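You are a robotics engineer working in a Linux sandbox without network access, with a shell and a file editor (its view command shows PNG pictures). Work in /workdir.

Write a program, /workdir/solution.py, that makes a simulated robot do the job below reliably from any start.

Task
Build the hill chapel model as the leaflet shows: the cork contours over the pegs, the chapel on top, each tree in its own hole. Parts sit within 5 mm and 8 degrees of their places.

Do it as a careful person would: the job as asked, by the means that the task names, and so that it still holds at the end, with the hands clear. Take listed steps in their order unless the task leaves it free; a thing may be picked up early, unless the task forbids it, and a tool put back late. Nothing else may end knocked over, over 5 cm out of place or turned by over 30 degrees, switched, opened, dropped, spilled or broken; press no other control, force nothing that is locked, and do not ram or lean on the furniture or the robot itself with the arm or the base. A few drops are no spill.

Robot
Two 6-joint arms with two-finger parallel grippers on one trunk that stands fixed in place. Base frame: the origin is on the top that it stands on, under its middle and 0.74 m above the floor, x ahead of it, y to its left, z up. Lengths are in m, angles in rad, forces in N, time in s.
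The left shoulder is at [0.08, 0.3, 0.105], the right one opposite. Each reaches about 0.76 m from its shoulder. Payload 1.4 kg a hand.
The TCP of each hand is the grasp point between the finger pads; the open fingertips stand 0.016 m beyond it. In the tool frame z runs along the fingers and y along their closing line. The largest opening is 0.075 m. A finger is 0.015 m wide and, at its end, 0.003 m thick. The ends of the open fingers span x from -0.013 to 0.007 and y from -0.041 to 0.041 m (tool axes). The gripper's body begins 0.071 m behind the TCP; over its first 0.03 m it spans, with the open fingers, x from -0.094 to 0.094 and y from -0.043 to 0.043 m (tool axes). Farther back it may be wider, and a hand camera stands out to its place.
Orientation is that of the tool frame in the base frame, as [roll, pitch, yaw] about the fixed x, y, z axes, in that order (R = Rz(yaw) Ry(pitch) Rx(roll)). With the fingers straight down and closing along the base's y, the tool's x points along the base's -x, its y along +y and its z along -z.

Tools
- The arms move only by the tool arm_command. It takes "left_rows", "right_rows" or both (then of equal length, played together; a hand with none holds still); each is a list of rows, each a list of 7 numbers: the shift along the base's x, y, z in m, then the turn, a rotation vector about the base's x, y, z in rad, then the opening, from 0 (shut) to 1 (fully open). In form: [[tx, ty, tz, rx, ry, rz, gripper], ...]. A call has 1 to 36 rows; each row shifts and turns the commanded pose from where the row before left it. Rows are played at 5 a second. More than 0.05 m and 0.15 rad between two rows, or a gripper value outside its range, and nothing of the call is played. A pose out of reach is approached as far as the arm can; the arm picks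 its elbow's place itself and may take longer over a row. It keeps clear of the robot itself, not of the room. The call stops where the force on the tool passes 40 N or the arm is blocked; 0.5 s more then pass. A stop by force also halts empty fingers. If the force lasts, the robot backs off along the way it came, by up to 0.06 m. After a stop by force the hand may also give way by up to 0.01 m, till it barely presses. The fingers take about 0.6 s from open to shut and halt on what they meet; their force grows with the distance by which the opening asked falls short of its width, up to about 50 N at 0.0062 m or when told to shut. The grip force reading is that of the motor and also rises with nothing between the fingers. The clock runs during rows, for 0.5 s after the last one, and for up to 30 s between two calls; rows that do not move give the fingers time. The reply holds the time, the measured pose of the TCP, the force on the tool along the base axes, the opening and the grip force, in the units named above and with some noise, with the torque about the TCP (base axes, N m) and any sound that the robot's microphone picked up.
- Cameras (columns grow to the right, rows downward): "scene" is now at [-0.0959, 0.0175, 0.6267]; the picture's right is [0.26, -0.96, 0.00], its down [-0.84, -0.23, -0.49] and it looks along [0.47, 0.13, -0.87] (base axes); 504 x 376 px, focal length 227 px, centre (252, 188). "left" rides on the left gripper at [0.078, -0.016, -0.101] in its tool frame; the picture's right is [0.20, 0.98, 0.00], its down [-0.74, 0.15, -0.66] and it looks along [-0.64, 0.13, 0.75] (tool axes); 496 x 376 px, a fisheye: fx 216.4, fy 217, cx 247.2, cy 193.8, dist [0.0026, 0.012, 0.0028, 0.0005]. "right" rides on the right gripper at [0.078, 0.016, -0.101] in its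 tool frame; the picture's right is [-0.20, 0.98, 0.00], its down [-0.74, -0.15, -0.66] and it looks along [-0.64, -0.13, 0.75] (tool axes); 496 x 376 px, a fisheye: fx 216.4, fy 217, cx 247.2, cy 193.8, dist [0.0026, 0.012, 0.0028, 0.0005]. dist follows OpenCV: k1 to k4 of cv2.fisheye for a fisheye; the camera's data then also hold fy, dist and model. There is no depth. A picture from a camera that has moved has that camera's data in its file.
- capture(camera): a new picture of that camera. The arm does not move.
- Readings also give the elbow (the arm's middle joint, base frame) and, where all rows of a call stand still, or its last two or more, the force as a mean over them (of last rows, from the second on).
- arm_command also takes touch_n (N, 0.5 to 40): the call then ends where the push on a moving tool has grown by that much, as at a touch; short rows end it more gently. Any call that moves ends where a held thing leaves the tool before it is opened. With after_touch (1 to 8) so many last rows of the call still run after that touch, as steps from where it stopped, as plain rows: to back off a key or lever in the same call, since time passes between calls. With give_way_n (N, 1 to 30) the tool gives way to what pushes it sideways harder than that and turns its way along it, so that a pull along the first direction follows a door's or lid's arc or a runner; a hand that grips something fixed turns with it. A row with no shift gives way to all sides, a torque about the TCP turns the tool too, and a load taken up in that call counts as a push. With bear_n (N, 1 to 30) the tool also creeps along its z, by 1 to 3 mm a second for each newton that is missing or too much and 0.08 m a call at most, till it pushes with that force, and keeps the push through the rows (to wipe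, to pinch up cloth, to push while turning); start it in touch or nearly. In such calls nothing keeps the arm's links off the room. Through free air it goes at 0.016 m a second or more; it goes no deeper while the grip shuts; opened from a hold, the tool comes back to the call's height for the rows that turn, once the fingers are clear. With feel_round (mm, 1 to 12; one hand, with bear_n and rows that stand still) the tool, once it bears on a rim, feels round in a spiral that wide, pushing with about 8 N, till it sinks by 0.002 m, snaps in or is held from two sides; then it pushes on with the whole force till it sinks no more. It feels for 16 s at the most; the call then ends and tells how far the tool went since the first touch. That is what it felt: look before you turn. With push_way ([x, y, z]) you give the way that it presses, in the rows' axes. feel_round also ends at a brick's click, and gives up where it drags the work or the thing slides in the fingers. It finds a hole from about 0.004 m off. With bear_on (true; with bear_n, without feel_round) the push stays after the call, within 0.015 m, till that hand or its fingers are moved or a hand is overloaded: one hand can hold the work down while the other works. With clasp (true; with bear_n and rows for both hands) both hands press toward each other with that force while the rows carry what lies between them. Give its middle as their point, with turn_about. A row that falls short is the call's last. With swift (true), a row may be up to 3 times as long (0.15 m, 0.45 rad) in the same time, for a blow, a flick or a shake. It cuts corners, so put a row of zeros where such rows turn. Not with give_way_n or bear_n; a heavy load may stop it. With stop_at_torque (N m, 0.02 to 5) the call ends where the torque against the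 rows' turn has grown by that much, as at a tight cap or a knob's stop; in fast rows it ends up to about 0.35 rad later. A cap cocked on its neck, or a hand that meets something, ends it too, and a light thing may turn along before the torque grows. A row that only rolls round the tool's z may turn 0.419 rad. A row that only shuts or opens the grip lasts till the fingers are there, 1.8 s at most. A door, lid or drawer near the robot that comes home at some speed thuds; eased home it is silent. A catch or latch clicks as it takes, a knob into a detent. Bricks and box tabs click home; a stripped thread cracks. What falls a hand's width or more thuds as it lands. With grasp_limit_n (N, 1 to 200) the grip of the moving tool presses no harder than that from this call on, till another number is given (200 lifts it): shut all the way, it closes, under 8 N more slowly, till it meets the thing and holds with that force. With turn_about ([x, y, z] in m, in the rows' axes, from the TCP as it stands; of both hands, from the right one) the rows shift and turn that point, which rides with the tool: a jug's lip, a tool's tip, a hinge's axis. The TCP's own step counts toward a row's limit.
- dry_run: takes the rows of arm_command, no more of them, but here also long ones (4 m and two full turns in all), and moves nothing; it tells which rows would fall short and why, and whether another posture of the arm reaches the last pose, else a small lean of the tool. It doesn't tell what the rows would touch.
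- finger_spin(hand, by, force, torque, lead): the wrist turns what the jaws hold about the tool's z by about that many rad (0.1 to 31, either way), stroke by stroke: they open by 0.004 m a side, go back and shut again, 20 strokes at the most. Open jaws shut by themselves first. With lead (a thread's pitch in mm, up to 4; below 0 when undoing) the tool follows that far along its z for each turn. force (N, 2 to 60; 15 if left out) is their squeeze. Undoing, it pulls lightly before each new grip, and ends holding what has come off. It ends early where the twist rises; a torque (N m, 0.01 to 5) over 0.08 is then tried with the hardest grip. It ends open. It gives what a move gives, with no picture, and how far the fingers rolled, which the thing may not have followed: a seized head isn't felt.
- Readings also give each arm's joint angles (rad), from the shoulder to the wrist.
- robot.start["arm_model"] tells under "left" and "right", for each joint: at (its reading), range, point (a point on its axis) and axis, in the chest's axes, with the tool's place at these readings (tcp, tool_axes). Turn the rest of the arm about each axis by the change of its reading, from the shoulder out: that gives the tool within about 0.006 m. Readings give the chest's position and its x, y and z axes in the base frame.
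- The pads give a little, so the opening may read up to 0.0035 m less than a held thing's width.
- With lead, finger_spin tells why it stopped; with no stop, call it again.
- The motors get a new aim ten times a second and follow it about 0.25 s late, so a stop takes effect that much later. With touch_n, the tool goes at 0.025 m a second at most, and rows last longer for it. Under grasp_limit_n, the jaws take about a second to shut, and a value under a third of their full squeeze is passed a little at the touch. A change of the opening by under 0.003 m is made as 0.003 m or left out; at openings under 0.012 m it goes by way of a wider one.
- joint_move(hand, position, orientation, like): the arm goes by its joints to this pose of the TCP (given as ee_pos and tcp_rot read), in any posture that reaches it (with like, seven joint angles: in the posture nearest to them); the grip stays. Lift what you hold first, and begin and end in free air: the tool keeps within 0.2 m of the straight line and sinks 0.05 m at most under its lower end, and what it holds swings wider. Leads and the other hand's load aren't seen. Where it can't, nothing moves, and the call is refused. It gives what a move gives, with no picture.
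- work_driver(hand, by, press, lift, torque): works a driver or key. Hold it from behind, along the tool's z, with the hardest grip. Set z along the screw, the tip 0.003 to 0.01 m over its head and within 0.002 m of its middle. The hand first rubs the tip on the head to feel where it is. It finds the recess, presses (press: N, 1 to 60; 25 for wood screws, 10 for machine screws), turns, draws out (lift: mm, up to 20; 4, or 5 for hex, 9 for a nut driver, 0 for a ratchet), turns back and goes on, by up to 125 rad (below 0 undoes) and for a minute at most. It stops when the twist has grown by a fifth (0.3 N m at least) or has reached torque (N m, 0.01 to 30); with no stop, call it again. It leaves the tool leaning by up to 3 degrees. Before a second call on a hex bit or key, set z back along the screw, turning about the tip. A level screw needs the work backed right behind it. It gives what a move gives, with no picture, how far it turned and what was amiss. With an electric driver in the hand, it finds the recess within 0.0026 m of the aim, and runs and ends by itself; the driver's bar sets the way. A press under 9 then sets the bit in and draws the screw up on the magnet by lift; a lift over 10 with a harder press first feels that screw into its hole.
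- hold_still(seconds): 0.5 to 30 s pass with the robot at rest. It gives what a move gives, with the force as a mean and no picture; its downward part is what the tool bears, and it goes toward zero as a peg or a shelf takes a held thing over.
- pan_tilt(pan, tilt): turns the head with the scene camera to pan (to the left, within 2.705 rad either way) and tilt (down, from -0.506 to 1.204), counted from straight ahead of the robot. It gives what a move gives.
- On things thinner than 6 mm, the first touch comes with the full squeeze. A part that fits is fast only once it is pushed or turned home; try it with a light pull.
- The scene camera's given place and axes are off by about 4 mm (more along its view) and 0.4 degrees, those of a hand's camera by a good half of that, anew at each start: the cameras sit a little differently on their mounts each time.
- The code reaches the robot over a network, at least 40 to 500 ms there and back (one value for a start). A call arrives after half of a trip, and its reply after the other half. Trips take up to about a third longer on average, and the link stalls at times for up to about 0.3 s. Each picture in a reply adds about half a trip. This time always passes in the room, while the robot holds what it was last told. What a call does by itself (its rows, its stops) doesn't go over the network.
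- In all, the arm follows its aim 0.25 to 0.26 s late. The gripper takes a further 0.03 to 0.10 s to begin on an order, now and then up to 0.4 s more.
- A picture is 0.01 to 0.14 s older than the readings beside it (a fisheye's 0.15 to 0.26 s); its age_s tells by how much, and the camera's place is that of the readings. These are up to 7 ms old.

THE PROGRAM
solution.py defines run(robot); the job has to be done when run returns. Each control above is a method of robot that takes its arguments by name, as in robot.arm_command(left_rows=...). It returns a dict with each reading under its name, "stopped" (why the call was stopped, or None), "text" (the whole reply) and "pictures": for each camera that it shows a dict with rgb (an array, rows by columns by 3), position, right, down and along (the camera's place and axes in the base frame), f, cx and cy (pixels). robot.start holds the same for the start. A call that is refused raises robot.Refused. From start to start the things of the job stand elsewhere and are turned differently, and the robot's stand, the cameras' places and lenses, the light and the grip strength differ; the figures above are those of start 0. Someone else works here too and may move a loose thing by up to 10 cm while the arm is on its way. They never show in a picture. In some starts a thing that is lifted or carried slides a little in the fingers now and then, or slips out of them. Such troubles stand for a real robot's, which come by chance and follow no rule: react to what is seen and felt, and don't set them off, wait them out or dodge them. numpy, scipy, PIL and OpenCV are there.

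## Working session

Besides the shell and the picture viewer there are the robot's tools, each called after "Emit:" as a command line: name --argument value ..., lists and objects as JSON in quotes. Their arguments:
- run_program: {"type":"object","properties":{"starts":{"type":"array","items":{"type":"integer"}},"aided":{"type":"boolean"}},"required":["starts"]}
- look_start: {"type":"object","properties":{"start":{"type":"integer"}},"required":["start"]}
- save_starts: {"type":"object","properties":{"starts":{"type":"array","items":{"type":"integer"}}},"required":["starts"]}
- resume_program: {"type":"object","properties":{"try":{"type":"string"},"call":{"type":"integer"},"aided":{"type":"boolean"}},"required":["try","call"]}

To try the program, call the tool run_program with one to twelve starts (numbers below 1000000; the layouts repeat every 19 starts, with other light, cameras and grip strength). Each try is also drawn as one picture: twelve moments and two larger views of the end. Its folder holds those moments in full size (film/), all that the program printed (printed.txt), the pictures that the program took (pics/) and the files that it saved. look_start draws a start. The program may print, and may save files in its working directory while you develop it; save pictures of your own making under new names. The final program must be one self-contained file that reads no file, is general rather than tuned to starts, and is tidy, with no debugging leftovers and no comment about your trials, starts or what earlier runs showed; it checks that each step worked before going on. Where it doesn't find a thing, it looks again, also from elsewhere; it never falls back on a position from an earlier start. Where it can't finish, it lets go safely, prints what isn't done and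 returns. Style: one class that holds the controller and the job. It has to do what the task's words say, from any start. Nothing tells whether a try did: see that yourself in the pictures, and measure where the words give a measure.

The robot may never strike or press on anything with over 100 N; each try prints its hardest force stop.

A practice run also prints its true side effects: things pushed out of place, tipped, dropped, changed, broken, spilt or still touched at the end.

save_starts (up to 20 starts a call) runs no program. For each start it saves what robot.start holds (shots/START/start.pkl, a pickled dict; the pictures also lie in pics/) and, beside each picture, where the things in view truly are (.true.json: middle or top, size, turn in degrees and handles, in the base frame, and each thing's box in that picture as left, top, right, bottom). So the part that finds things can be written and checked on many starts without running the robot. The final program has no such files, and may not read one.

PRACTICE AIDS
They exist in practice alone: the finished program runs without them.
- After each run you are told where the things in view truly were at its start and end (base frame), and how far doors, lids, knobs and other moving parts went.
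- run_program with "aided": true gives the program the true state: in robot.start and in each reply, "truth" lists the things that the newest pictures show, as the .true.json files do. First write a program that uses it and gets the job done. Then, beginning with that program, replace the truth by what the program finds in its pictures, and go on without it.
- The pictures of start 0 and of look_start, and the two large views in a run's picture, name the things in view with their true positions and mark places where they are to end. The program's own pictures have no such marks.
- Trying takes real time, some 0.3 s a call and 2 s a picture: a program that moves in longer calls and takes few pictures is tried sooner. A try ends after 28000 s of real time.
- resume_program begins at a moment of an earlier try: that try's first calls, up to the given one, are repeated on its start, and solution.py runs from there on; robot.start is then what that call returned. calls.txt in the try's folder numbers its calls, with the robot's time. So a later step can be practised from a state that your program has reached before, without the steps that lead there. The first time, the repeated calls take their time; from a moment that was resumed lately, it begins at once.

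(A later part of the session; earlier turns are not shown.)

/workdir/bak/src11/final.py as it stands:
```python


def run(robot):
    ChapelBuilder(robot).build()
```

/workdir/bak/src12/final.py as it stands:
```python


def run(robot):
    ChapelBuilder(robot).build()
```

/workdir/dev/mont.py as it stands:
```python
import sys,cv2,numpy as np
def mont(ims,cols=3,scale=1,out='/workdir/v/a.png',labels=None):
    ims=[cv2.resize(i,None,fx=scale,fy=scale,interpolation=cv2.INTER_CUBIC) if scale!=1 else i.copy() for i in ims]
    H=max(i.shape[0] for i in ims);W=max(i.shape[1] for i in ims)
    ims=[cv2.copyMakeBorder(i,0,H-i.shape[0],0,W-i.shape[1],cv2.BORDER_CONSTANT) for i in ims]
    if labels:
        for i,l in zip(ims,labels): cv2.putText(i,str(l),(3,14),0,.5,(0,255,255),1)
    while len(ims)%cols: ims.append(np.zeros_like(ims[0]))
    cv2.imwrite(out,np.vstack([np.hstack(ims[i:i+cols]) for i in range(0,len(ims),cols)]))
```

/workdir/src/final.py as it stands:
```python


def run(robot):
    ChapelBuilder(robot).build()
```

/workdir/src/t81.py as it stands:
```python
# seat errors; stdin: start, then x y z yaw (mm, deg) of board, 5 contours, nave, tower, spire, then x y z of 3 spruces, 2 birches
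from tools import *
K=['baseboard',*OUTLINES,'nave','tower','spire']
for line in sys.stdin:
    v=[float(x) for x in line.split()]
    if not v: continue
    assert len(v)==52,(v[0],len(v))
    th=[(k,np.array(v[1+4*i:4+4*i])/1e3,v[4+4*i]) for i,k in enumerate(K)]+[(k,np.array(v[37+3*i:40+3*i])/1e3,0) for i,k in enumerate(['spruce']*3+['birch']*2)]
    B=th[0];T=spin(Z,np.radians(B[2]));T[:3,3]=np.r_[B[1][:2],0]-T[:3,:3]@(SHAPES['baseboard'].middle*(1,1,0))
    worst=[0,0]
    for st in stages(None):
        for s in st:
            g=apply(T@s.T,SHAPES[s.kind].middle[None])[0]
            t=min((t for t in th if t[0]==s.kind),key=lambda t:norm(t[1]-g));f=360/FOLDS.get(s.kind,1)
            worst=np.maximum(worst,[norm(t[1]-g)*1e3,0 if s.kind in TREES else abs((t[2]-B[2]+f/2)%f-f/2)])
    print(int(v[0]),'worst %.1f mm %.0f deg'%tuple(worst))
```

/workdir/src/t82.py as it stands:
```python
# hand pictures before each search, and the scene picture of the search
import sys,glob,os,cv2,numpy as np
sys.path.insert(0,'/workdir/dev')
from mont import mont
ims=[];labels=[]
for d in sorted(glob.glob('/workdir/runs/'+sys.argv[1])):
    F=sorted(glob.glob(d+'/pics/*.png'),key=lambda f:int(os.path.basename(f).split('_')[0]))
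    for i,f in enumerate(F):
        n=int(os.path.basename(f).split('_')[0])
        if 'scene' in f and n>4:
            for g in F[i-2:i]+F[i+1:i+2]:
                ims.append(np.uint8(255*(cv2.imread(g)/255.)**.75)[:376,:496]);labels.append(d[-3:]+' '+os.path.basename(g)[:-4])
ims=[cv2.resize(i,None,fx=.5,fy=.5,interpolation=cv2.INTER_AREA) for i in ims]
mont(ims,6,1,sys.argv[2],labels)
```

View /workdir/v/c57.png

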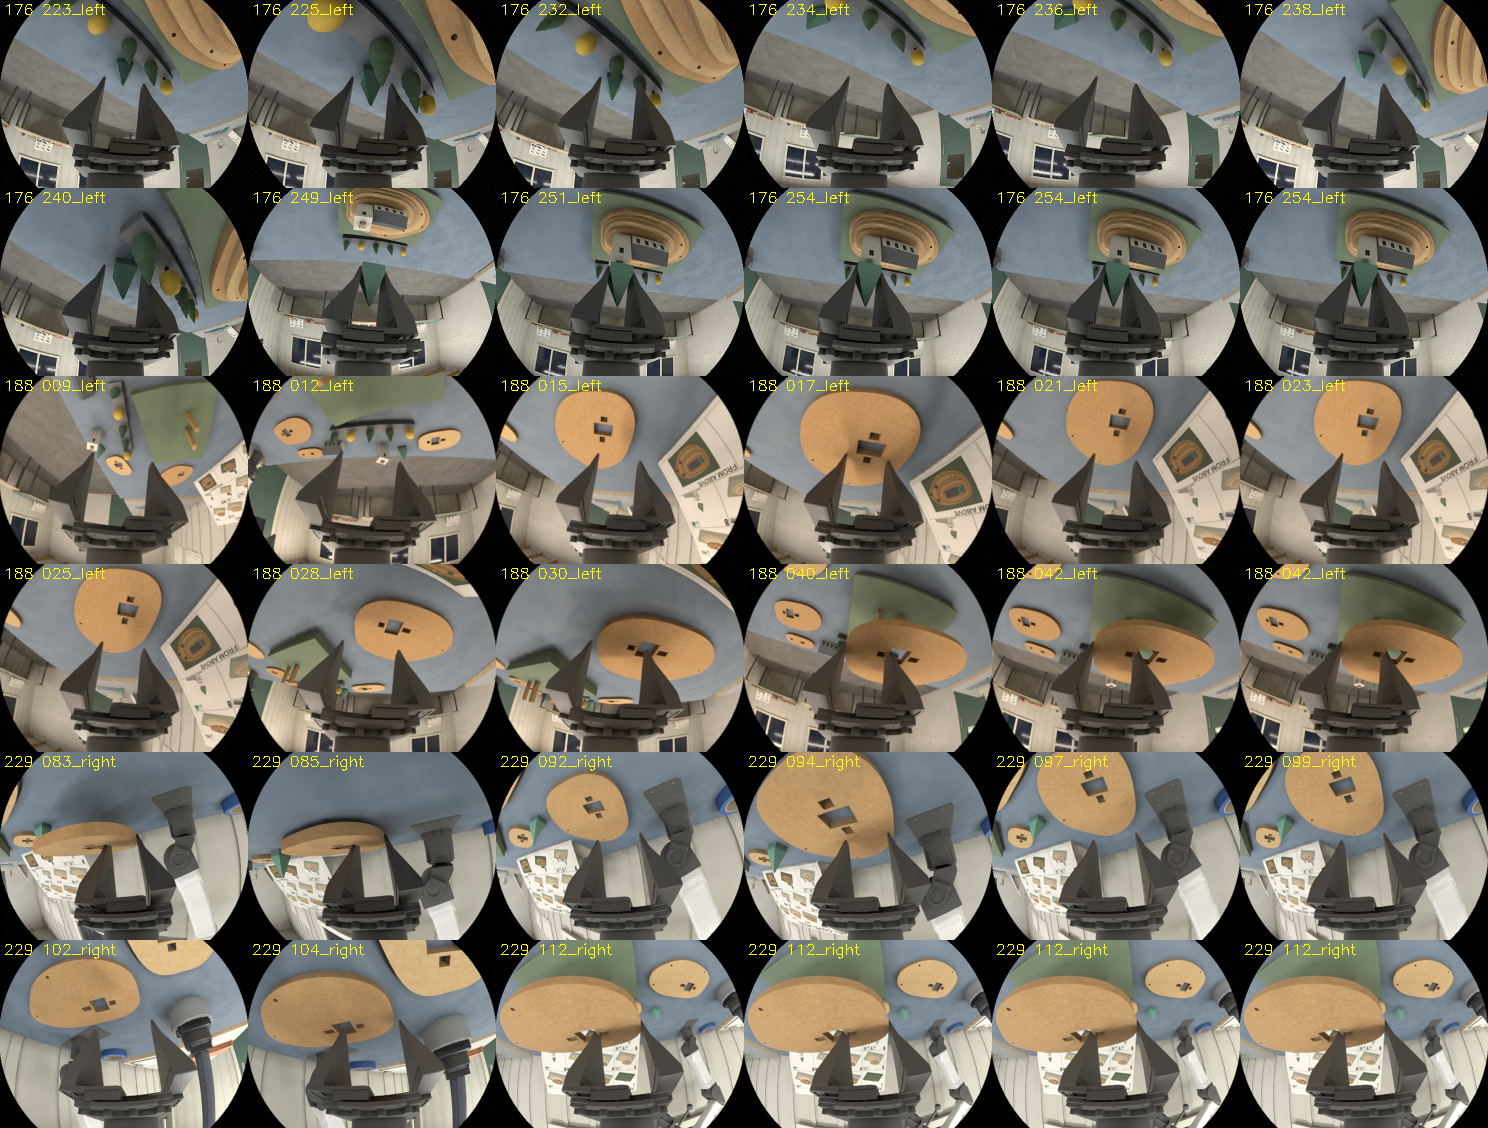

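Emit:
run_program --starts '[198,199,200,201,202,203,205,206,207,208,248,261]'

```text
start 198: the program ran to its end; ended at 574 s after 314 calls; force stops 0; side effects: none; picture: runs/033_start198/film.png
truly, at the start (base frame, m): hill model baseboard middle [0.395, 0.254, 0.046], turned 38.0 degrees; largest cork contour middle [0.576, 0.465, 0.005], turned 45.0 degrees; large cork contour middle [0.159, 0.128, 0.005], turned 52.0 degrees; medium cork contour middle [0.253, 0.006, 0.005], turned 48.0 degrees; small cork contour middle [0.681, 0.306, 0.005], turned 52.0 degrees; smallest cork contour middle [0.334, -0.082, 0.005], turned 39.0 degrees; model chapel nave middle [0.431, -0.015, 0.022], turned 82.0 degrees; model chapel tower middle [0.466, 0.056, 0.033], turned 71.0 degrees; model chapel spire middle [0.582, 0.12, 0.025], turned 69.0 degrees; model spruce middle [0.418, 0.086, 0.036], turned 45.0 degrees; model spruce middle [0.484, 0.152, 0.036], turned 45.0 degrees; model spruce middle [0.518, 0.185, 0.036], turned 45.0 degrees; model birch middle [0.451, 0.119, 0.029], turned 45.0 degrees; model birch middle [0.551, 0.219, 0.029], turned 45.0 degrees; hill chapel leaflet middle [0.395, 0.643, 0.133], turned 31.0 degrees
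truly, at the end (base frame, m): hill model baseboard middle [0.395, 0.254, 0.046], turned 38.0 degrees; largest cork contour middle [0.4, 0.254, 0.035], turned 39.0 degrees; large cork contour middle [0.389, 0.254, 0.045], turned 38.0 degrees; medium cork contour middle [0.378, 0.252, 0.055], turned 38.0 degrees; small cork contour middle [0.37, 0.252, 0.065], turned 38.0 degrees; smallest cork contour middle [0.364, 0.252, 0.075], turned 38.0 degrees; model chapel nave middle [0.374, 0.261, 0.102], turned 38.0 degrees; model chapel tower middle [0.337, 0.231, 0.113], turned 38.0 degrees; model chapel spire middle [0.337, 0.23, 0.163], turned 38.0 degrees; model spruce middle [0.478, 0.311, 0.062], turned 113.0 degrees; model spruce middle [0.434, 0.324, 0.072], turned 113.0 degrees; model spruce middle [0.455, 0.26, 0.072], turned -8.0 degrees; model birch middle [0.378, 0.185, 0.065], turned 23.0 degrees; model birch middle [0.445, 0.209, 0.055], turned 52.0 degrees
The model is built.

start 199: the program ran to its end; ended at 726 s after 343 calls; force stops 0; side effects: none; picture: runs/033_start199/film.png
truly, at the start (base frame, m): hill model baseboard middle [0.403, 0.28, 0.046], turned 46.0 degrees; largest cork contour middle [0.587, 0.528, 0.005], turned 36.0 degrees; large cork contour middle [0.151, 0.145, 0.005], turned 29.0 degrees; medium cork contour middle [0.272, 0.025, 0.005], turned 40.0 degrees; small cork contour middle [0.703, 0.294, 0.005], turned 48.0 degrees; smallest cork contour middle [0.325, -0.104, 0.005], turned 64.0 degrees; model chapel nave middle [0.501, 0.051, 0.022], turned 15.0 degrees; model chapel tower middle [0.572, 0.265, 0.033], turned 59.0 degrees; model chapel spire middle [0.587, 0.146, 0.025],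 turned 46.0 degrees; model spruce middle [0.418, 0.086, 0.036], turned 45.0 degrees; model spruce middle [0.484, 0.152, 0.036], turned 45.0 degrees; model spruce middle [0.518, 0.185, 0.036], turned 45.0 degrees; model birch middle [0.451, 0.119, 0.029], turned 45.0 degrees; hill chapel leaflet middle [0.306, 0.605, 0.133], turned 44.0 degrees
truly, at the end (base frame, m): hill model baseboard middle [0.403, 0.28, 0.046], turned 46.0 degrees; largest cork contour middle [0.409, 0.281, 0.035], turned 46.0 degrees; large cork contour middle [0.397, 0.279, 0.045], turned 46.0 degrees; medium cork contour middle [0.387, 0.277, 0.055], turned 46.0 degrees; small cork contour middle [0.379, 0.275, 0.065], turned 46.0 degrees; smallest cork contour middle [0.373, 0.274, 0.075], turned 46.0 degrees; model chapel nave middle [0.382, 0.284, 0.102], turned 46.0 degrees; model chapel tower middle [0.348, 0.249, 0.113], turned 46.0 degrees; model chapel spire middle [0.348, 0.249, 0.163], turned 45.0 degrees; model spruce middle [0.461, 0.294, 0.072], turned 76.0 degrees; model spruce middle [0.479, 0.348, 0.062], turned 123.0 degrees; model spruce middle [0.433, 0.355, 0.072], turned 122.0 degrees; model birch middle [0.394, 0.209, 0.065], turned 32.0 degrees; model birch middle [0.459, 0.241, 0.055], turned 61.0 degrees; hill chapel leaflet middle [0.306, 0.605, 0.133], turned 44.0 degrees
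The model is built.

start 200: the program ran to its end; ended at 645 s after 369 calls; force stops 0; side effects: none; picture: runs/033_start200/film.png
truly, at the start (base frame, m): hill model baseboard middle [0.367, 0.253, 0.046], turned 51.0 degrees; largest cork contour middle [0.556, 0.443, 0.005], turned 45.0 degrees; large cork contour middle [0.156, 0.095, 0.005], turned 34.0 degrees; medium cork contour middle [0.283, 0.008, 0.005], turned 44.0 degrees; small cork contour middle [0.688, 0.299, 0.005], turned 64.0 degrees; smallest cork contour middle [0.346, -0.077, 0.005], turned 46.0 degrees; model chapel nave middle [0.438, -0.012, 0.022], turned 43.0 degrees; model chapel tower middle [0.508, 0.075, 0.033], turned 39.0 degrees; model chapel spire middle [0.564, 0.101, 0.025], turned 37.0 degrees; model spruce middle [0.418, 0.086, 0.036], turned 45.0 degrees; model spruce middle [0.484, 0.152, 0.036], turned 45.0 degrees; model spruce middle [0.518, 0.185, 0.036], turned 45.0 degrees; model birch middle [0.451, 0.119, 0.029], turned 45.0 degrees; model birch middle [0.551, 0.219, 0.029], turned 45.0 degrees; hill chapel leaflet middle [0.368, 0.624, 0.133], turned 38.0 degrees
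truly, at the end (base frame, m): hill model baseboard middle [0.367, 0.253, 0.046], turned 51.0 degrees; largest cork contour middle [0.373, 0.255, 0.035], turned 51.0 degrees; large cork contour middle [0.361, 0.252, 0.045], turned 51.0 degrees; medium cork contour middle [0.351, 0.248, 0.055], turned 51.0 degrees; small cork contour middle [0.343, 0.246, 0.065], turned 51.0 degrees; smallest cork contour middle [0.338, 0.245, 0.075], turned 51.0 degrees; model chapel nave middle [0.346, 0.256, 0.102], turned 51.0 degrees; model chapel tower middle [0.316, 0.218, 0.113], turned 51.0 degrees; model chapel spire middle [0.316, 0.218, 0.163], turned 51.0 degrees; model spruce middle [0.424, 0.273, 0.072], turned 82.0 degrees; model spruce middle [0.391, 0.331, 0.072], turned 67.0 degrees; model spruce middle [0.436, 0.328, 0.062], turned 96.0 degrees; model birch middle [0.366, 0.183, 0.065], turned 36.0 degrees; model birch middle [0.427, 0.22, 0.055], turned 66.0 degrees; hill chapel leaflet middle [0.368, 0.624, 0.133], turned 38.0 degrees
The model is built.

start 201: the program ran to its end; ended at 596 s after 360 calls; force stops 0; side effects: none; picture: runs/033_start201/film.png
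truly, at the start (base frame, m): hill model baseboard middle [0.371, 0.241, 0.046], turned 41.0 degrees; largest cork contour middle [0.562, 0.518, 0.005], turned 39.0 degrees; large cork contour middle [0.145, 0.083, 0.005], turned 41.0 degrees; medium cork contour middle [0.228, -0.048, 0.005], turned 51.0 degrees; small cork contour middle [0.667, 0.346, 0.005], turned 66.0 degrees; smallest cork contour middle [0.387, -0.059, 0.005], turned 47.0 degrees; model chapel nave middle [0.475, 0.046, 0.022], turned 68.0 degrees; model chapel tower middle [0.594, 0.256, 0.033], turned 42.0 degrees; model chapel spire middle [0.585, 0.186, 0.025], turned 69.0 degrees; model spruce middle [0.418, 0.086, 0.036], turned 45.0 degrees; model spruce middle [0.484, 0.152, 0.036], turned 45.0 degrees; model spruce middle [0.518, 0.185, 0.036], turned 45.0 degrees; model birch middle [0.451, 0.119, 0.029], turned 45.0 degrees; model birch middle [0.551, 0.219, 0.029], turned 45.0 degrees; hill chapel leaflet middle [0.367, 0.638, 0.133], turned 42.0 degrees
truly, at the end (base frame, m): hill model baseboard middle [0.371, 0.242, 0.046], turned 41.0 degrees; largest cork contour middle [0.377, 0.242, 0.035], turned 41.0 degrees; large cork contour middle [0.365, 0.241, 0.045], turned 41.0 degrees; medium cork contour middle [0.354, 0.24, 0.055], turned 41.0 degrees; small cork contour middle [0.346, 0.239, 0.065], turned 41.0 degrees; smallest cork contour middle [0.34, 0.238, 0.075], turned 41.0 degrees; model chapel nave middle [0.35, 0.247, 0.102], turned 41.0 degrees; model chapel tower middle [0.314, 0.215, 0.113], turned 41.0 degrees; model chapel spire middle [0.314, 0.215, 0.163], turned 42.0 degrees; model spruce middle [0.452, 0.303, 0.062], turned 72.0 degrees; model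 spruce middle [0.408, 0.313, 0.072], turned 131.0 degrees; model spruce middle [0.43, 0.25, 0.072], turned -4.0 degrees; model birch middle [0.358, 0.172, 0.065], turned 25.0 degrees; model birch middle [0.424, 0.198, 0.055], turned 71.0 degrees
The model is built.

start 202: the program ran to its end; ended at 630 s after 359 calls; force stops 0; side effects: none; picture: runs/033_start202/film.png
truly, at the start (base frame, m): hill model baseboard middle [0.398, 0.274, 0.046], turned 60.0 degrees; largest cork contour middle [0.573, 0.525, 0.005], turned 44.0 degrees; large cork contour middle [0.144, 0.11, 0.005], turned 27.0 degrees; medium cork contour middle [0.27, 0.003, 0.005], turned 42.0 degrees; small cork contour middle [0.655, 0.353, 0.005], turned 13.0 degrees; smallest cork contour middle [0.31, -0.102, 0.005], turned 47.0 degrees; model chapel nave middle [0.505, 0.038, 0.022], turned 49.0 degrees; model chapel tower middle [0.542, 0.104, 0.033], turned 38.0 degrees; model chapel spire middle [0.613, 0.191, 0.025], turned 55.0 degrees; model spruce middle [0.418, 0.086, 0.036], turned 45.0 degrees; model spruce middle [0.484, 0.152, 0.036], turned 45.0 degrees; model spruce middle [0.518, 0.185, 0.036], turned 45.0 degrees; model birch middle [0.451, 0.119, 0.029], turned 45.0 degrees; model birch middle [0.551, 0.219, 0.029], turned 45.0 degrees; hill chapel leaflet middle [0.299, 0.622, 0.133], turned 23.0 degrees
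truly, at the end (base frame, m): hill model baseboard middle [0.398, 0.274, 0.046], turned 60.0 degrees; largest cork contour middle [0.403, 0.275, 0.035], turned 59.0 degrees; large cork contour middle [0.392, 0.272, 0.045], turned 60.0 degrees; medium cork contour middle [0.382, 0.266, 0.055], turned 60.0 degrees; small cork contour middle [0.375, 0.263, 0.065], turned 60.0 degrees; smallest cork contour middle [0.369, 0.26, 0.075], turned 60.0 degrees; model chapel nave middle [0.376, 0.272, 0.102], turned 60.0 degrees; model chapel tower middle [0.352, 0.231, 0.113], turned 60.0 degrees; model chapel spire middle [0.352, 0.231, 0.163], turned 60.0 degrees; model spruce middle [0.409, 0.354, 0.072], turned -1.0 degrees; model spruce middle [0.456, 0.357, 0.062], turned 71.0 degrees; model spruce middle [0.451, 0.301, 0.072], turned 30.0 degrees; model birch middle [0.407, 0.204, 0.065], turned 45.0 degrees; model birch middle [0.461, 0.249, 0.055], turned 74.0 degrees; hill chapel leaflet middle [0.299, 0.622, 0.133], turned 23.0 degrees
The model is built.

start 203: the program ran to its end; ended at 757 s after 441 calls; force stops 0; side effects: none; picture: runs/033_start203/film.png
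truly, at the start (base frame, m): hill model baseboard middle [0.371, 0.242, 0.046], turned 50.0 degrees; largest cork contour middle [0.536, 0.472, 0.005], turned 46.0 degrees; large cork contour middle [0.166, 0.084, 0.005], turned 41.0 degrees; medium cork contour middle [0.248, -0.041, 0.005], turned 44.0 degrees; small cork contour middle [0.721, 0.315, 0.005], turned 36.0 degrees; smallest cork contour middle [0.37, -0.077, 0.005], turned 50.0 degrees; model chapel nave middle [0.478, 0.033, 0.022], turned 24.0 degrees; model chapel tower middle [0.548, 0.125, 0.033], turned 29.0 degrees; model chapel spire middle [0.603, 0.17, 0.025], turned 34.0 degrees; model spruce middle [0.418, 0.086, 0.036], turned 45.0 degrees; model spruce middle [0.484, 0.152, 0.036], turned 45.0 degrees; model spruce middle [0.518, 0.185, 0.036], turned 45.0 degrees; model birch middle [0.451, 0.119, 0.029], turned 45.0 degrees; model birch middle [0.551, 0.219, 0.029], turned 45.0 degrees; hill chapel leaflet middle [0.309, 0.63, 0.133], turned 22.0 degrees
truly, at the end (base frame, m): hill model baseboard middle [0.307, 0.314, 0.046], turned 47.0 degrees; largest cork contour middle [0.313, 0.315, 0.035], turned 48.0 degrees; large cork contour middle [0.301, 0.313, 0.045], turned 47.0 degrees; medium cork contour middle [0.291, 0.31, 0.055], turned 47.0 degrees; small cork contour middle [0.282, 0.308, 0.065], turned 48.0 degrees; smallest cork contour middle [0.277, 0.307, 0.075], turned 47.0 degrees; model chapel nave middle [0.285, 0.318, 0.102], turned 47.0 degrees; model chapel tower middle [0.253, 0.282, 0.113], turned 47.0 degrees; model chapel spire middle [0.253, 0.282, 0.163], turned 47.0 degrees; model spruce middle [0.365, 0.329, 0.072], turned 78.0 degrees; model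 spruce middle [0.38, 0.384, 0.062], turned 123.0 degrees; model spruce middle [0.336, 0.388, 0.072], turned 124.0 degrees; model birch middle [0.301, 0.244, 0.065], turned 47.0 degrees; model birch middle [0.364, 0.276, 0.055], turned 63.0 degrees; hill chapel leaflet middle [0.309, 0.63, 0.133], turned 22.0 degrees
The model is built.

start 205: the program ran to its end; ended at 682 s after 350 calls; force stops 0; side effects: none; picture: runs/033_start205/film.png
truly, at the start (base frame, m): hill model baseboard middle [0.376, 0.252, 0.046], turned 46.0 degrees; largest cork contour middle [0.589, 0.509, 0.005], turned 39.0 degrees; large cork contour middle [0.132, 0.111, 0.005], turned 64.0 degrees; medium cork contour middle [0.267, -0.006, 0.005], turned 46.0 degrees; small cork contour middle [0.688, 0.3, 0.005], turned 75.0 degrees; smallest cork contour middle [0.371, -0.045, 0.005], turned 50.0 degrees; model chapel nave middle [0.476, 0.037, 0.022], turned 26.0 degrees; model chapel tower middle [0.586, 0.114, 0.033], turned 42.0 degrees; model chapel spire middle [0.615, 0.154, 0.025], turned 49.0 degrees; model spruce middle [0.418, 0.086, 0.036], turned 45.0 degrees; model spruce middle [0.484, 0.152, 0.036], turned 45.0 degrees; model birch middle [0.451, 0.119, 0.029], turned 45.0 degrees; hill chapel leaflet middle [0.378, 0.625, 0.133], turned 36.0 degrees
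truly, at the end (base frame, m): hill model baseboard middle [0.376, 0.252, 0.046], turned 46.0 degrees; largest cork contour middle [0.381, 0.253, 0.035], turned 46.0 degrees; large cork contour middle [0.369, 0.251, 0.045], turned 46.0 degrees; medium cork contour middle [0.359, 0.249, 0.055], turned 46.0 degrees; small cork contour middle [0.351, 0.247, 0.065], turned 46.0 degrees; smallest cork contour middle [0.345, 0.246, 0.075], turned 46.0 degrees; model chapel nave middle [0.355, 0.256, 0.102], turned 46.0 degrees; model chapel tower middle [0.321, 0.222, 0.113], turned 46.0 degrees; model chapel spire middle [0.322, 0.222, 0.163], turned 46.0 degrees; model spruce middle [0.434, 0.267, 0.072], turned 76.0 degrees; model spruce middle [0.451, 0.321, 0.062], turned 77.0 degrees; model spruce middle [0.406, 0.327, 0.072], turned 121.0 degrees; model birch middle [0.368, 0.182, 0.065], turned 31.0 degrees; model birch middle [0.432, 0.214, 0.055], turned 61.0 degrees; hill chapel leaflet middle [0.378, 0.625, 0.133], turned 36.0 degrees
The model is built.

start 206: the program ran to its end; ended at 545 s after 312 calls; force stops 0; side effects: none; picture: runs/033_start206/film.png
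truly, at the start (base frame, m): hill model baseboard middle [0.393, 0.239, 0.046], turned 43.0 degrees; largest cork contour middle [0.562, 0.44, 0.005], turned 40.0 degrees; large cork contour middle [0.117, 0.133, 0.005], turned 38.0 degrees; medium cork contour middle [0.244, 0.03, 0.005], turned 58.0 degrees; small cork contour middle [0.657, 0.254, 0.005], turned 51.0 degrees; smallest cork contour middle [0.312, -0.117, 0.005], turned 41.0 degrees; model chapel nave middle [0.459, 0.009, 0.022], turned 68.0 degrees; model chapel tower middle [0.523, 0.101, 0.033], turned 25.0 degrees; model chapel spire middle [0.601, 0.151, 0.025], turned 66.0 degrees; model spruce middle [0.418, 0.086, 0.036], turned 45.0 degrees; model spruce middle [0.484, 0.152, 0.036], turned 45.0 degrees; model spruce middle [0.518, 0.185, 0.036], turned 45.0 degrees; model birch middle [0.451, 0.119, 0.029], turned 45.0 degrees; model birch middle [0.551, 0.219, 0.029], turned 45.0 degrees; hill chapel leaflet middle [0.39, 0.637, 0.133], turned 29.0 degrees
truly, at the end (base frame, m): hill model baseboard middle [0.393, 0.239, 0.046], turned 43.0 degrees; largest cork contour middle [0.398, 0.239, 0.035], turned 43.0 degrees; large cork contour middle [0.386, 0.238, 0.045], turned 42.0 degrees; medium cork contour middle [0.376, 0.236, 0.055], turned 42.0 degrees; small cork contour middle [0.368, 0.235, 0.065], turned 42.0 degrees; smallest cork contour middle [0.362, 0.235, 0.075], turned 42.0 degrees; model chapel nave middle [0.372, 0.244, 0.102], turned 43.0 degrees; model chapel tower middle [0.336, 0.212, 0.113], turned 42.0 degrees; model chapel spire middle [0.336, 0.211, 0.163], turned 42.0 degrees; model spruce middle [0.451, 0.249, 0.072], turned 72.0 degrees; model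 spruce middle [0.472, 0.302, 0.062], turned 88.0 degrees; model spruce middle [0.427, 0.311, 0.072], turned 118.0 degrees; model birch middle [0.381, 0.169, 0.065], turned 27.0 degrees; model birch middle [0.447, 0.196, 0.055], turned 58.0 degrees
The model is built.

start 207: the program ran to its end; ended at 705 s after 370 calls; force stops 0; side effects: none; picture: runs/033_start207/film.png
truly, at the start (base frame, m): hill model baseboard middle [0.396, 0.266, 0.046], turned 59.0 degrees; largest cork contour middle [0.564, 0.509, 0.005], turned 31.0 degrees; large cork contour middle [0.129, 0.116, 0.005], turned 14.0 degrees; medium cork contour middle [0.286, -0.004, 0.005], turned 47.0 degrees; small cork contour middle [0.662, 0.263, 0.005], turned 61.0 degrees; smallest cork contour middle [0.369, -0.078, 0.005], turned 44.0 degrees; model chapel nave middle [0.437, 0.02, 0.022], turned 44.0 degrees; model chapel tower middle [0.561, 0.112, 0.033], turned 17.0 degrees; model chapel spire middle [0.615, 0.149, 0.025], turned 59.0 degrees; model spruce middle [0.418, 0.086, 0.036], turned 45.0 degrees; model spruce middle [0.484, 0.152, 0.036], turned 45.0 degrees; model spruce middle [0.518, 0.185, 0.036], turned 45.0 degrees; model birch middle [0.451, 0.119, 0.029], turned 45.0 degrees; model birch middle [0.551, 0.219, 0.029], turned 45.0 degrees; hill chapel leaflet middle [0.283, 0.638, 0.133], turned 32.0 degrees
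truly, at the end (base frame, m): hill model baseboard middle [0.396, 0.266, 0.046], turned 59.0 degrees; largest cork contour middle [0.402, 0.268, 0.035], turned 59.0 degrees; large cork contour middle [0.391, 0.264, 0.045], turned 59.0 degrees; medium cork contour middle [0.381, 0.259, 0.055], turned 59.0 degrees; small cork contour middle [0.373, 0.256, 0.065], turned 59.0 degrees; smallest cork contour middle [0.368, 0.254, 0.075], turned 59.0 degrees; model chapel nave middle [0.374, 0.265, 0.102], turned 59.0 degrees; model chapel tower middle [0.35, 0.224, 0.113], turned 59.0 degrees; model chapel spire middle [0.35, 0.224, 0.163], turned 59.0 degrees; model spruce middle [0.45, 0.293, 0.072], turned 90.0 degrees; model spruce middle [0.409, 0.346, 0.072], turned 149.0 degrees; model spruce middle [0.454, 0.35, 0.062], turned 60.0 degrees; model birch middle [0.405, 0.196, 0.065], turned 44.0 degrees; model birch middle [0.46, 0.241, 0.055], turned 74.0 degrees; hill chapel leaflet middle [0.283, 0.638, 0.133], turned 32.0 degrees
The model is built.

start 208: the program ran to its end; ended at 548 s after 332 calls; force stops 0; side effects: none; picture: runs/033_start208/film.png
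truly, at the start (base frame, m): hill model baseboard middle [0.403, 0.266, 0.046], turned 54.0 degrees; largest cork contour middle [0.542, 0.547, 0.005], turned 39.0 degrees; large cork contour middle [0.128, 0.141, 0.005], turned 26.0 degrees; medium cork contour middle [0.266, -0.005, 0.005], turned 44.0 degrees; small cork contour middle [0.667, 0.367, 0.005], turned 73.0 degrees; smallest cork contour middle [0.302, -0.107, 0.005], turned 44.0 degrees; model chapel nave middle [0.47, 0.028, 0.022], turned 30.0 degrees; model chapel tower middle [0.583, 0.245, 0.033], turned 38.0 degrees; model chapel spire middle [0.607, 0.15, 0.025], turned 30.0 degrees; model spruce middle [0.418, 0.086, 0.036], turned 45.0 degrees; model spruce middle [0.484, 0.152, 0.036], turned 45.0 degrees; model spruce middle [0.518, 0.185, 0.036], turned 45.0 degrees; model birch middle [0.451, 0.119, 0.029], turned 45.0 degrees; model birch middle [0.551, 0.219, 0.029], turned 45.0 degrees; hill chapel leaflet middle [0.345, 0.643, 0.133], turned 45.0 degrees
truly, at the end (base frame, m): hill model baseboard middle [0.403, 0.266, 0.046], turned 54.0 degrees; largest cork contour middle [0.408, 0.268, 0.035], turned 54.0 degrees; large cork contour middle [0.397, 0.264, 0.045], turned 54.0 degrees; medium cork contour middle [0.387, 0.261, 0.055], turned 54.0 degrees; small cork contour middle [0.379, 0.258, 0.065], turned 54.0 degrees; smallest cork contour middle [0.374, 0.256, 0.075], turned 54.0 degrees; model chapel nave middle [0.382, 0.267, 0.102], turned 54.0 degrees; model chapel tower middle [0.353, 0.228, 0.113], turned 54.0 degrees; model chapel spire middle [0.353, 0.229, 0.163], turned 54.0 degrees; model spruce middle [0.423, 0.344, 0.072], turned 68.0 degrees; model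 spruce middle [0.468, 0.344, 0.062], turned 67.0 degrees; model spruce middle [0.459, 0.288, 0.072], turned 23.0 degrees; model birch middle [0.405, 0.196, 0.065], turned 38.0 degrees; model birch middle [0.464, 0.235, 0.055], turned 69.0 degrees
The model is built.

start 248: the program ran to its end; ended at 844 s after 423 calls; force stops 0; side effects: none; picture: runs/033_start248/film.png
truly, at the start (base frame, m): hill model baseboard middle [0.474, -0.081, 0.046], turned 3.0 degrees; largest cork contour middle [0.762, -0.079, 0.005], turned -5.0 degrees; large cork contour middle [0.216, -0.03, 0.005], turned -13.0 degrees; medium cork contour middle [0.193, -0.202, 0.005], turned 1.0 degrees; small cork contour middle [0.743, -0.236, 0.005], turned 3.0 degrees; smallest cork contour middle [0.233, -0.311, 0.005], turned 2.0 degrees; model chapel nave middle [0.352, -0.302, 0.022], turned 7.0 degrees; model chapel tower middle [0.433, -0.306, 0.033], turned -5.0 degrees; model chapel spire middle [0.611, -0.229, 0.025], turned 1.0 degrees; model spruce middle [0.356, -0.235, 0.036], turned 0.0 degrees; model spruce middle [0.45, -0.235, 0.036], turned 0.0 degrees; model spruce middle [0.497, -0.235, 0.036], turned 0.0 degrees; model birch middle [0.403, -0.235, 0.029], turned 0.0 degrees; model birch middle [0.544, -0.235, 0.029], turned 0.0 degrees; hill chapel leaflet middle [0.557, 0.231, 0.133], turned -20.0 degrees
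truly, at the end (base frame, m): hill model baseboard middle [0.474, -0.081, 0.046], turned 3.0 degrees; largest cork contour middle [0.479, -0.084, 0.035], turned 3.0 degrees; large cork contour middle [0.469, -0.077, 0.045], turned 3.0 degrees; medium cork contour middle [0.459, -0.073, 0.055], turned 3.0 degrees; small cork contour middle [0.452, -0.068, 0.065], turned 3.0 degrees; smallest cork contour middle [0.448, -0.065, 0.075], turned 3.0 degrees; model chapel nave middle [0.461, -0.064, 0.102], turned 3.0 degrees; model chapel tower middle [0.413, -0.067, 0.113], turned 3.0 degrees; model chapel spire middle [0.413, -0.066, 0.163], turned 5.0 degrees; model spruce middle [0.547, -0.046, 0.072], turned -11.0 degrees; model spruce middle [0.526, -0.11, 0.072], turned 18.0 degrees; model spruce middle [0.575, -0.082, 0.062], turned 18.0 degrees; model birch middle [0.489, -0.147, 0.055], turned 18.0 degrees; model birch middle [0.42, -0.127, 0.065], turned 79.0 degrees; hill chapel leaflet middle [0.557, 0.231, 0.133], turned -20.0 degrees
The model is built.

start 261: the program ran to its end; ended at 975 s after 484 calls; force stops 0; side effects: none; picture: runs/033_start261/film.png
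truly, at the start (base frame, m): hill model baseboard middle [0.461, -0.104, 0.046], turned 0.0 degrees; largest cork contour middle [0.773, -0.087, 0.005], turned 1.0 degrees; large cork contour middle [0.187, 0.006, 0.005], turned 37.0 degrees; medium cork contour middle [0.194, -0.188, 0.005], turned 0.0 degrees; small cork contour middle [0.72, -0.303, 0.005], turned 8.0 degrees; smallest cork contour middle [0.183, -0.296, 0.005], turned 12.0 degrees; model chapel nave middle [0.368, -0.303, 0.022], turned -7.0 degrees; model chapel tower middle [0.585, -0.303, 0.033], turned 4.0 degrees; model chapel spire middle [0.624, -0.178, 0.025], turned 8.0 degrees; model spruce middle [0.356, -0.235, 0.036], turned 0.0 degrees; model spruce middle [0.45, -0.235, 0.036], turned 0.0 degrees; model spruce middle [0.497, -0.235, 0.036], turned 0.0 degrees; model birch middle [0.403, -0.235, 0.029], turned 0.0 degrees; model birch middle [0.544, -0.235, 0.029], turned 0.0 degrees; hill chapel leaflet middle [0.724, 0.195, 0.133], turned -11.0 degrees
truly, at the end (base frame, m): hill model baseboard middle [0.461, -0.104, 0.046], turned 0.0 degrees; largest cork contour middle [0.465, -0.107, 0.035], turned 0.0 degrees; large cork contour middle [0.456, -0.1, 0.045], turned 0.0 degrees; medium cork contour middle [0.446, -0.094, 0.055], turned 0.0 degrees; small cork contour middle [0.44, -0.089, 0.065], turned 0.0 degrees; smallest cork contour middle [0.435, -0.086, 0.075], turned 0.0 degrees; model chapel nave middle [0.448, -0.085, 0.102], turned 0.0 degrees; model chapel tower middle [0.401, -0.085, 0.113], turned 0.0 degrees; model chapel spire middle [0.401, -0.085, 0.163], turned -1.0 degrees; model spruce middle [0.511, -0.136, 0.072], turned 90.0 degrees; model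 spruce middle [0.535, -0.073, 0.072], turned 45.0 degrees; model spruce middle [0.562, -0.111, 0.062], turned 14.0 degrees; model birch middle [0.471, -0.171, 0.055], turned 15.0 degrees; model birch middle [0.404, -0.146, 0.065], turned 75.0 degrees
The model is built.
```

```bash
cd /workdir/src; export OMP_NUM_THREADS=1; cat [a-f]_*.py final.py | cmp - /workdir/solution.py && cat /workdir/bak/src12/[a-f]_*.py /workdir/bak/src12/final.py | cmp - /workdir/solution.py && echo "solution.py = tested build"; python3 t81.py <<'E'
198 395 254 46 38 400 254 35 39 389 254 45 38 378 252 55 38 370 252 65 38 364 252 75 38 374 261 102 38 337 231 113 38 337 230 163 38 478 311 62 434 324 72 455 260 72 378 185 65 445 209 55
199 403 280 46 46 409 281 35 46 397 279 45 46 387 277 55 46 379 275 65 46 373 274 75 46 382 284 102 46 348 249 113 46 348 249 163 45 461 294 72 479 348 62 433 355 72 394 209 65 459 241 55
200 367 253 46 51 373 255 35 51 361 252 45 51 351 248 55 51 343 246 65 51 338 245 75 51 346 256 102 51 316 218 113 51 316 218 163 51 424 273 72 391 331 72 436 328 62 366 183 65 427 220 55
201 371 242 46 41 377 242 35 41 365 241 45 41 354 240 55 41 346 239 65 41 340 238 75 41 350 247 102 41 314 215 113 41 314 215 163 42 452 303 62 408 313 72 430 250 72 358 172 65 424 198 55
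202 398 274 46 60 403 275 35 59 392 272 45 60 382 266 55 60 375 263 65 60 369 260 75 60 376 272 102 60 352 231 113 60 352 231 163 60 409 354 72 456 357 62 451 301 72 407 204 65 461 249 55
203 307 314 46 47 313 315 35 48 301 313 45 47 291 310 55 47 282 308 65 48 277 307 75 47 285 318 102 47 253 282 113 47 253 282 163 47 365 329 72 380 384 62 336 388 72 301 244 65 364 276 55
205 376 252 46 46 381 253 35 46 369 251 45 46 359 249 55 46 351 247 65 46 345 246 75 46 355 256 102 46 321 222 113 46 322 222 163 46 434 267 72 451 321 62 406 327 72 368 182 65 432 214 55
206 393 239 46 43 398 239 35 43 386 238 45 42 376 236 55 42 368 235 65 42 362 235 75 42 372 244 102 43 336 212 113 42 336 211 163 42 451 249 72 472 302 62 427 311 72 381 169 65 447 196 55
207 396 266 46 59 402 268 35 59 391 264 45 59 381 259 55 59 373 256 65 59 368 254 75 59 374 265 102 59 350 224 113 59 350 224 163 59 450 293 72 409 346 72 454 350 62 405 196 65 460 241 55
208 403 266 46 54 408 268 35 54 397 264 45 54 387 261 55 54 379 258 65 54 374 256 75 54 382 267 102 54 353 228 113 54 353 229 163 54 423 344 72 468 344 62 459 288 72 405 196 65 464 235 55
248 474 -81 46 3 479 -84 35 3 469 -77 45 3 459 -73 55 3 452 -68 65 3 448 -65 75 3 461 -64 102 3 413 -67 113 3 413 -66 163 5 547 -46 72 526 -110 72 575 -82 62 489 -147 55 420 -127 65
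261 461 -104 46 0 465 -107 35 0 456 -100 45 0 446 -94 55 0 440 -89 65 0 435 -86 75 0 448 -85 102 0 401 -85 113 0 401 -85 163 -1 511 -136 72 535 -73 72 562 -111 62 471 -171 55 404 -146 65
E
python3 t82.py '033*' /workdir/v/c58.png; for d in /workdir/runs/033*; do echo $d $(ls $d/pics | grep -c 'scene.png'); done
```

```text
solution.py = tested build
198 worst 1.5 mm 1 deg
199 worst 1.3 mm 1 deg
200 worst 1.4 mm 0 deg
201 worst 1.5 mm 1 deg
202 worst 2.2 mm 1 deg
203 worst 1.7 mm 1 deg
205 worst 1.2 mm 0 deg
206 worst 1.5 mm 1 deg
207 worst 1.1 mm 0 deg
208 worst 1.2 mm 0 deg
248 worst 1.1 mm 2 deg
261 worst 1.5 mm 1 deg
/workdir/runs/033_start198 3
/workdir/runs/033_start199 3
/workdir/runs/033_start200 2
/workdir/runs/033_start201 3
/workdir/runs/033_start202 2
/workdir/runs/033_start203 5
/workdir/runs/033_start205 4
/workdir/runs/033_start206 3
/workdir/runs/033_start207 3
/workdir/runs/033_start208 3
/workdir/runs/033_start248 4
/workdir/runs/033_start261 4
```

View /workdir/runs/033_start203/film.png

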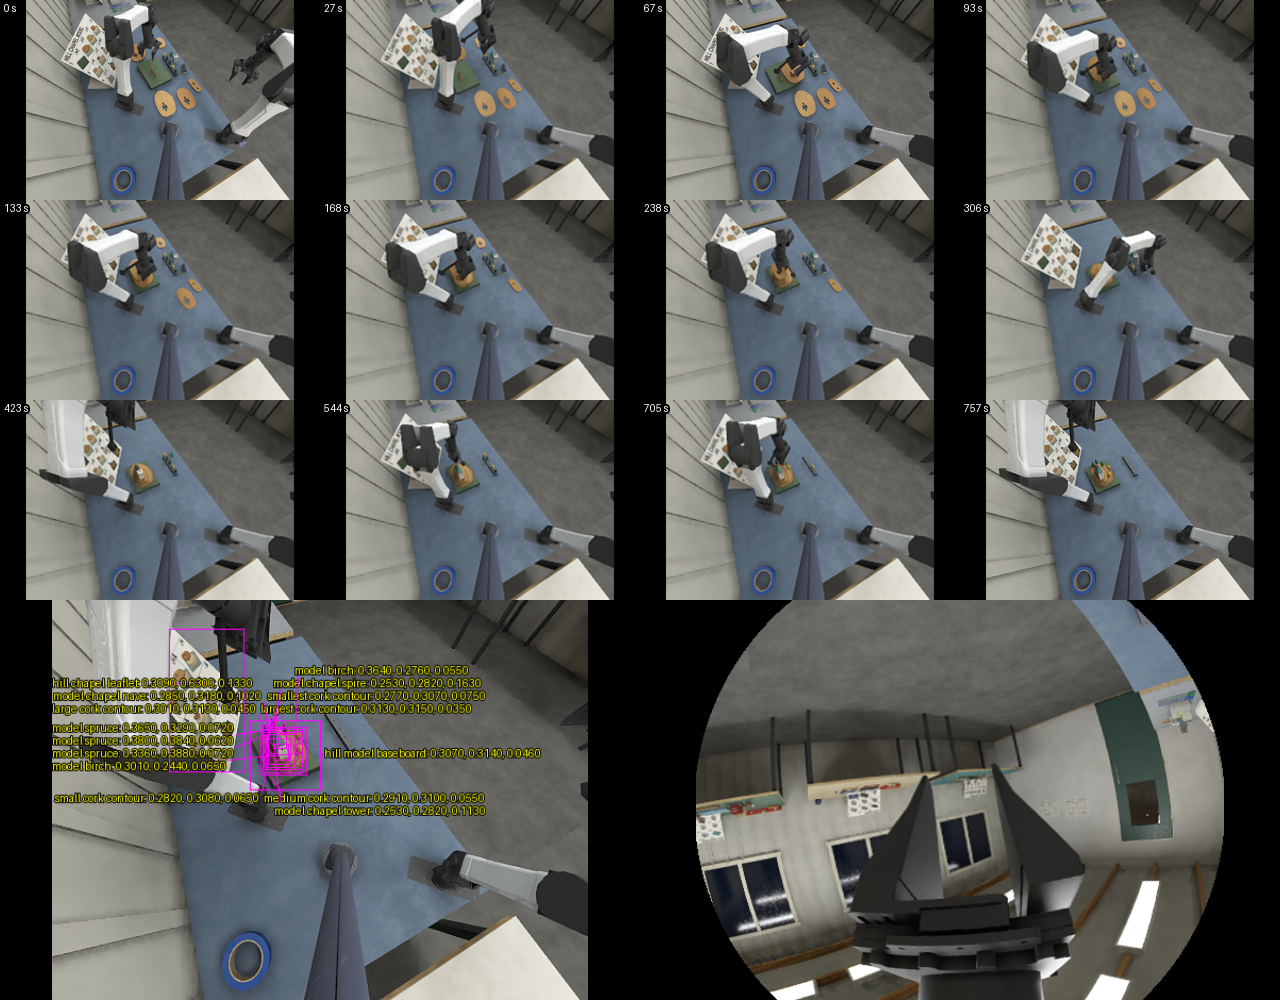

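View /workdir/v/c58.png

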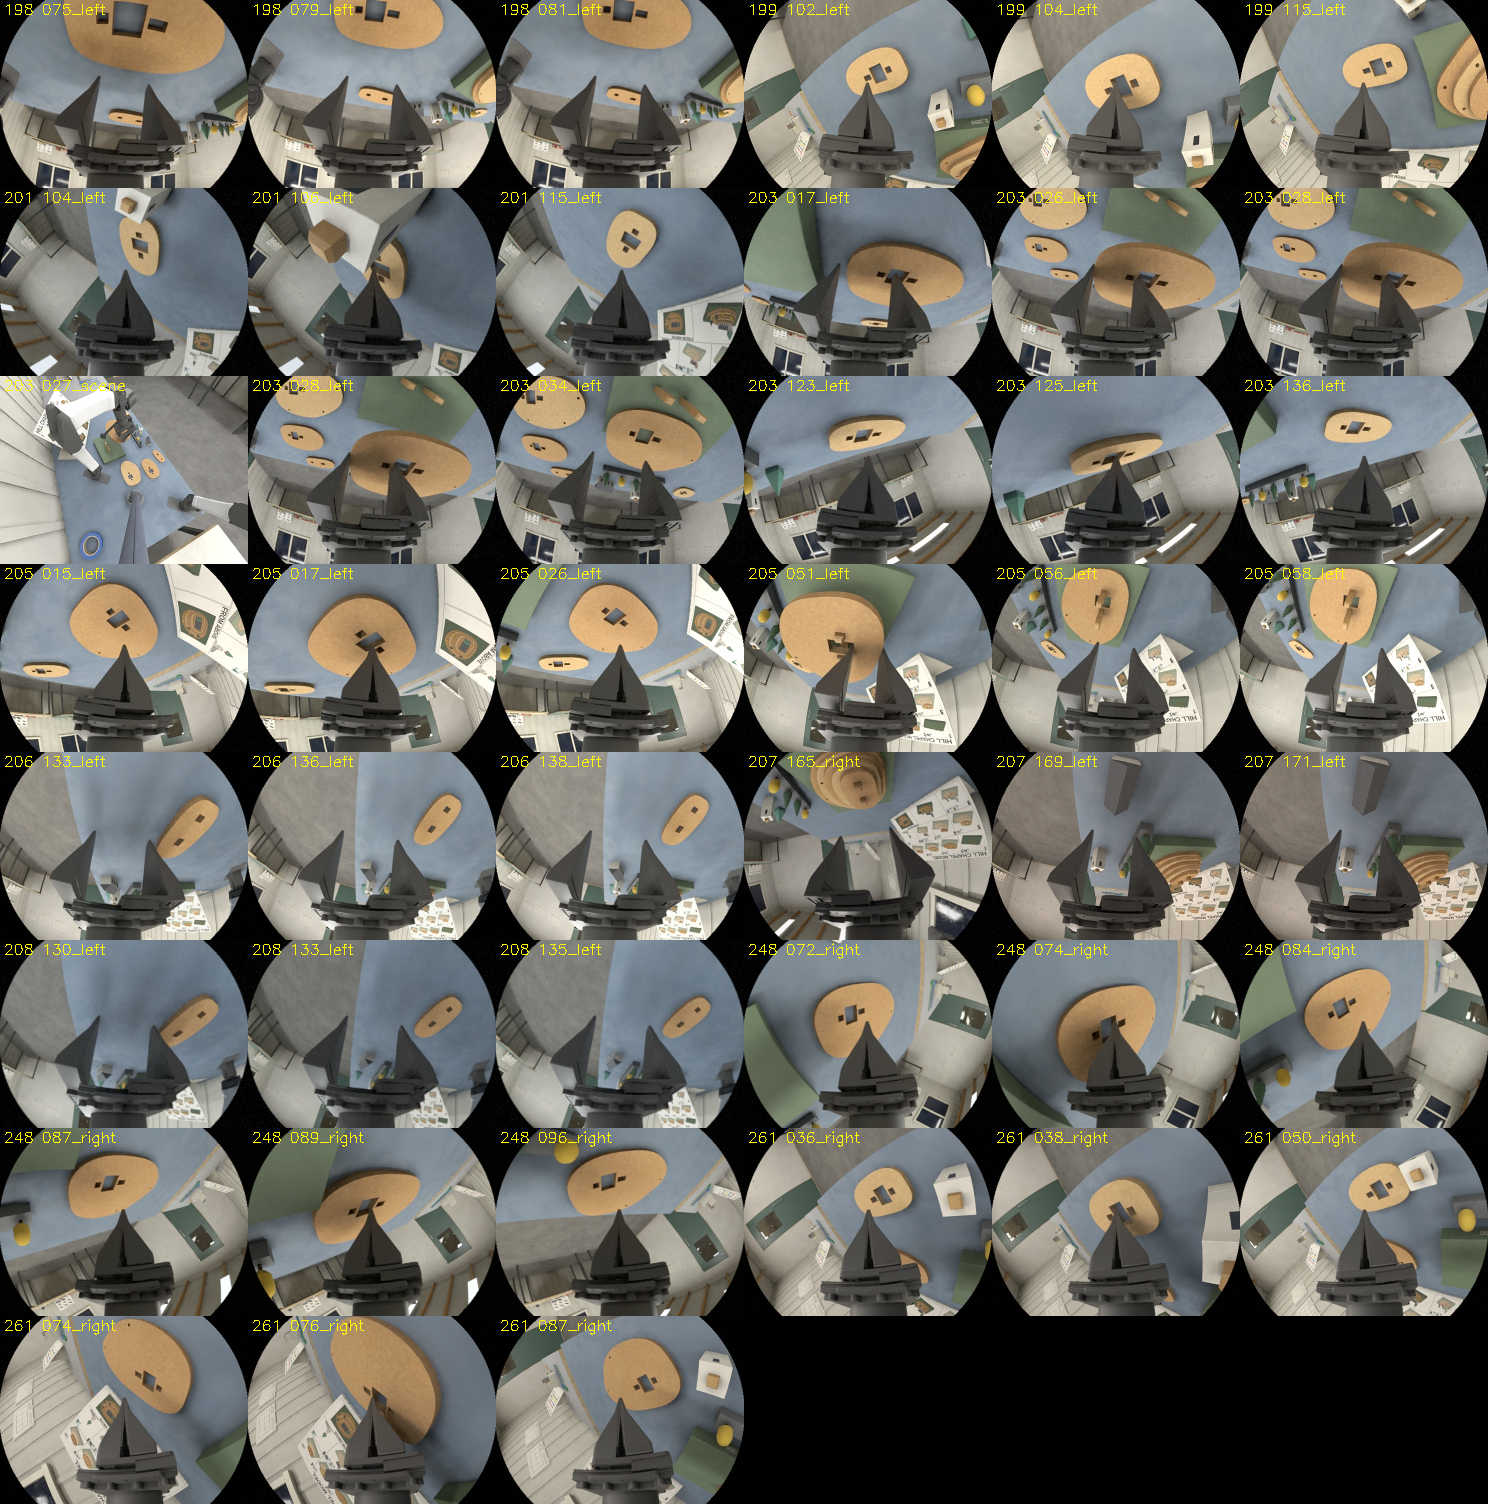

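```bash
cd /workdir/src; export OMP_NUM_THREADS=1; python3 - <<'E'
import sys,glob,os,cv2,numpy as np
sys.path.insert(0,'/workdir/dev')
from mont import mont
ims=[];lab=[]
for run,a,b in (('033_start203',17,70),('033_start205',38,75)):
    d='/workdir/runs/'+run
    F=[f for f in sorted(glob.glob(d+'/pics/*.png'),key=lambda f:int(os.path.basename(f).split('_')[0])) if a<=int(os.path.basename(f).split('_')[0])<=b and 'scene' not in f][:10]
    F+= [F[-1]]*(10-len(F))
    for g in F:
        ims.append(cv2.resize(np.uint8(255*(cv2.imread(g)/255.)**.75)[:376,:496],None,fx=.62,fy=.62,interpolation=cv2.INTER_AREA));lab.append(run[-3:]+' '+os.path.basename(g)[:-4])
mont(ims,5,1,'/workdir/v/c59.png',lab)
E
sed -n 12,45p ../runs/033_start203/calls.txt | tr '\n' ';'; echo; sed -n 34,60p ../runs/033_start205/calls.txt | tr '\n' ';'
```

```text
12 45.3 s arm_command;13 45.5 s capture;14 47.3 s arm_command;15 48.7 s arm_command;16 50.4 s arm_command;17 51.8 s arm_command;18 53.8 s arm_command;19 57.9 s arm_command;20 58.0 s capture;21 58.4 s capture;22 58.5 s capture;23 63.2 s arm_command;24 64.7 s arm_command;25 66.9 s arm_command;26 67.0 s capture;27 67.2 s capture;28 75.9 s arm_command;29 76.0 s capture;30 78.5 s arm_command;31 78.6 s capture;32 81.1 s arm_command;33 82.5 s arm_command;34 85.3 s arm_command;35 87.4 s arm_command;36 87.5 s capture;37 89.9 s arm_command;38 90.0 s capture;39 91.7 s arm_command;40 93.1 s arm_command;41 93.2 s capture;42 95.1 s arm_command;43 96.5 s arm_command;44 97.5 s arm_command;45 98.7 s arm_command;
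34 97.8 s arm_command;35 99.3 s arm_command;36 99.5 s capture;37 101.3 s arm_command;38 102.4 s arm_command;39 103.9 s arm_command;40 104.1 s capture;41 105.8 s arm_command;42 107.3 s arm_command;43 109.9 s arm_command;44 110.1 s capture;45 112.6 s capture;46 112.9 s capture;47 120.4 s arm_command;48 120.6 s capture;49 123.1 s arm_command;50 123.4 s capture;51 124.6 s arm_command;52 125.9 s arm_command;53 128.0 s arm_command;54 128.2 s capture;55 131.9 s arm_command;56 132.2 s capture;57 134.7 s arm_command;58 135.0 s capture;59 136.8 s arm_command;60 138.3 s arm_command;
```

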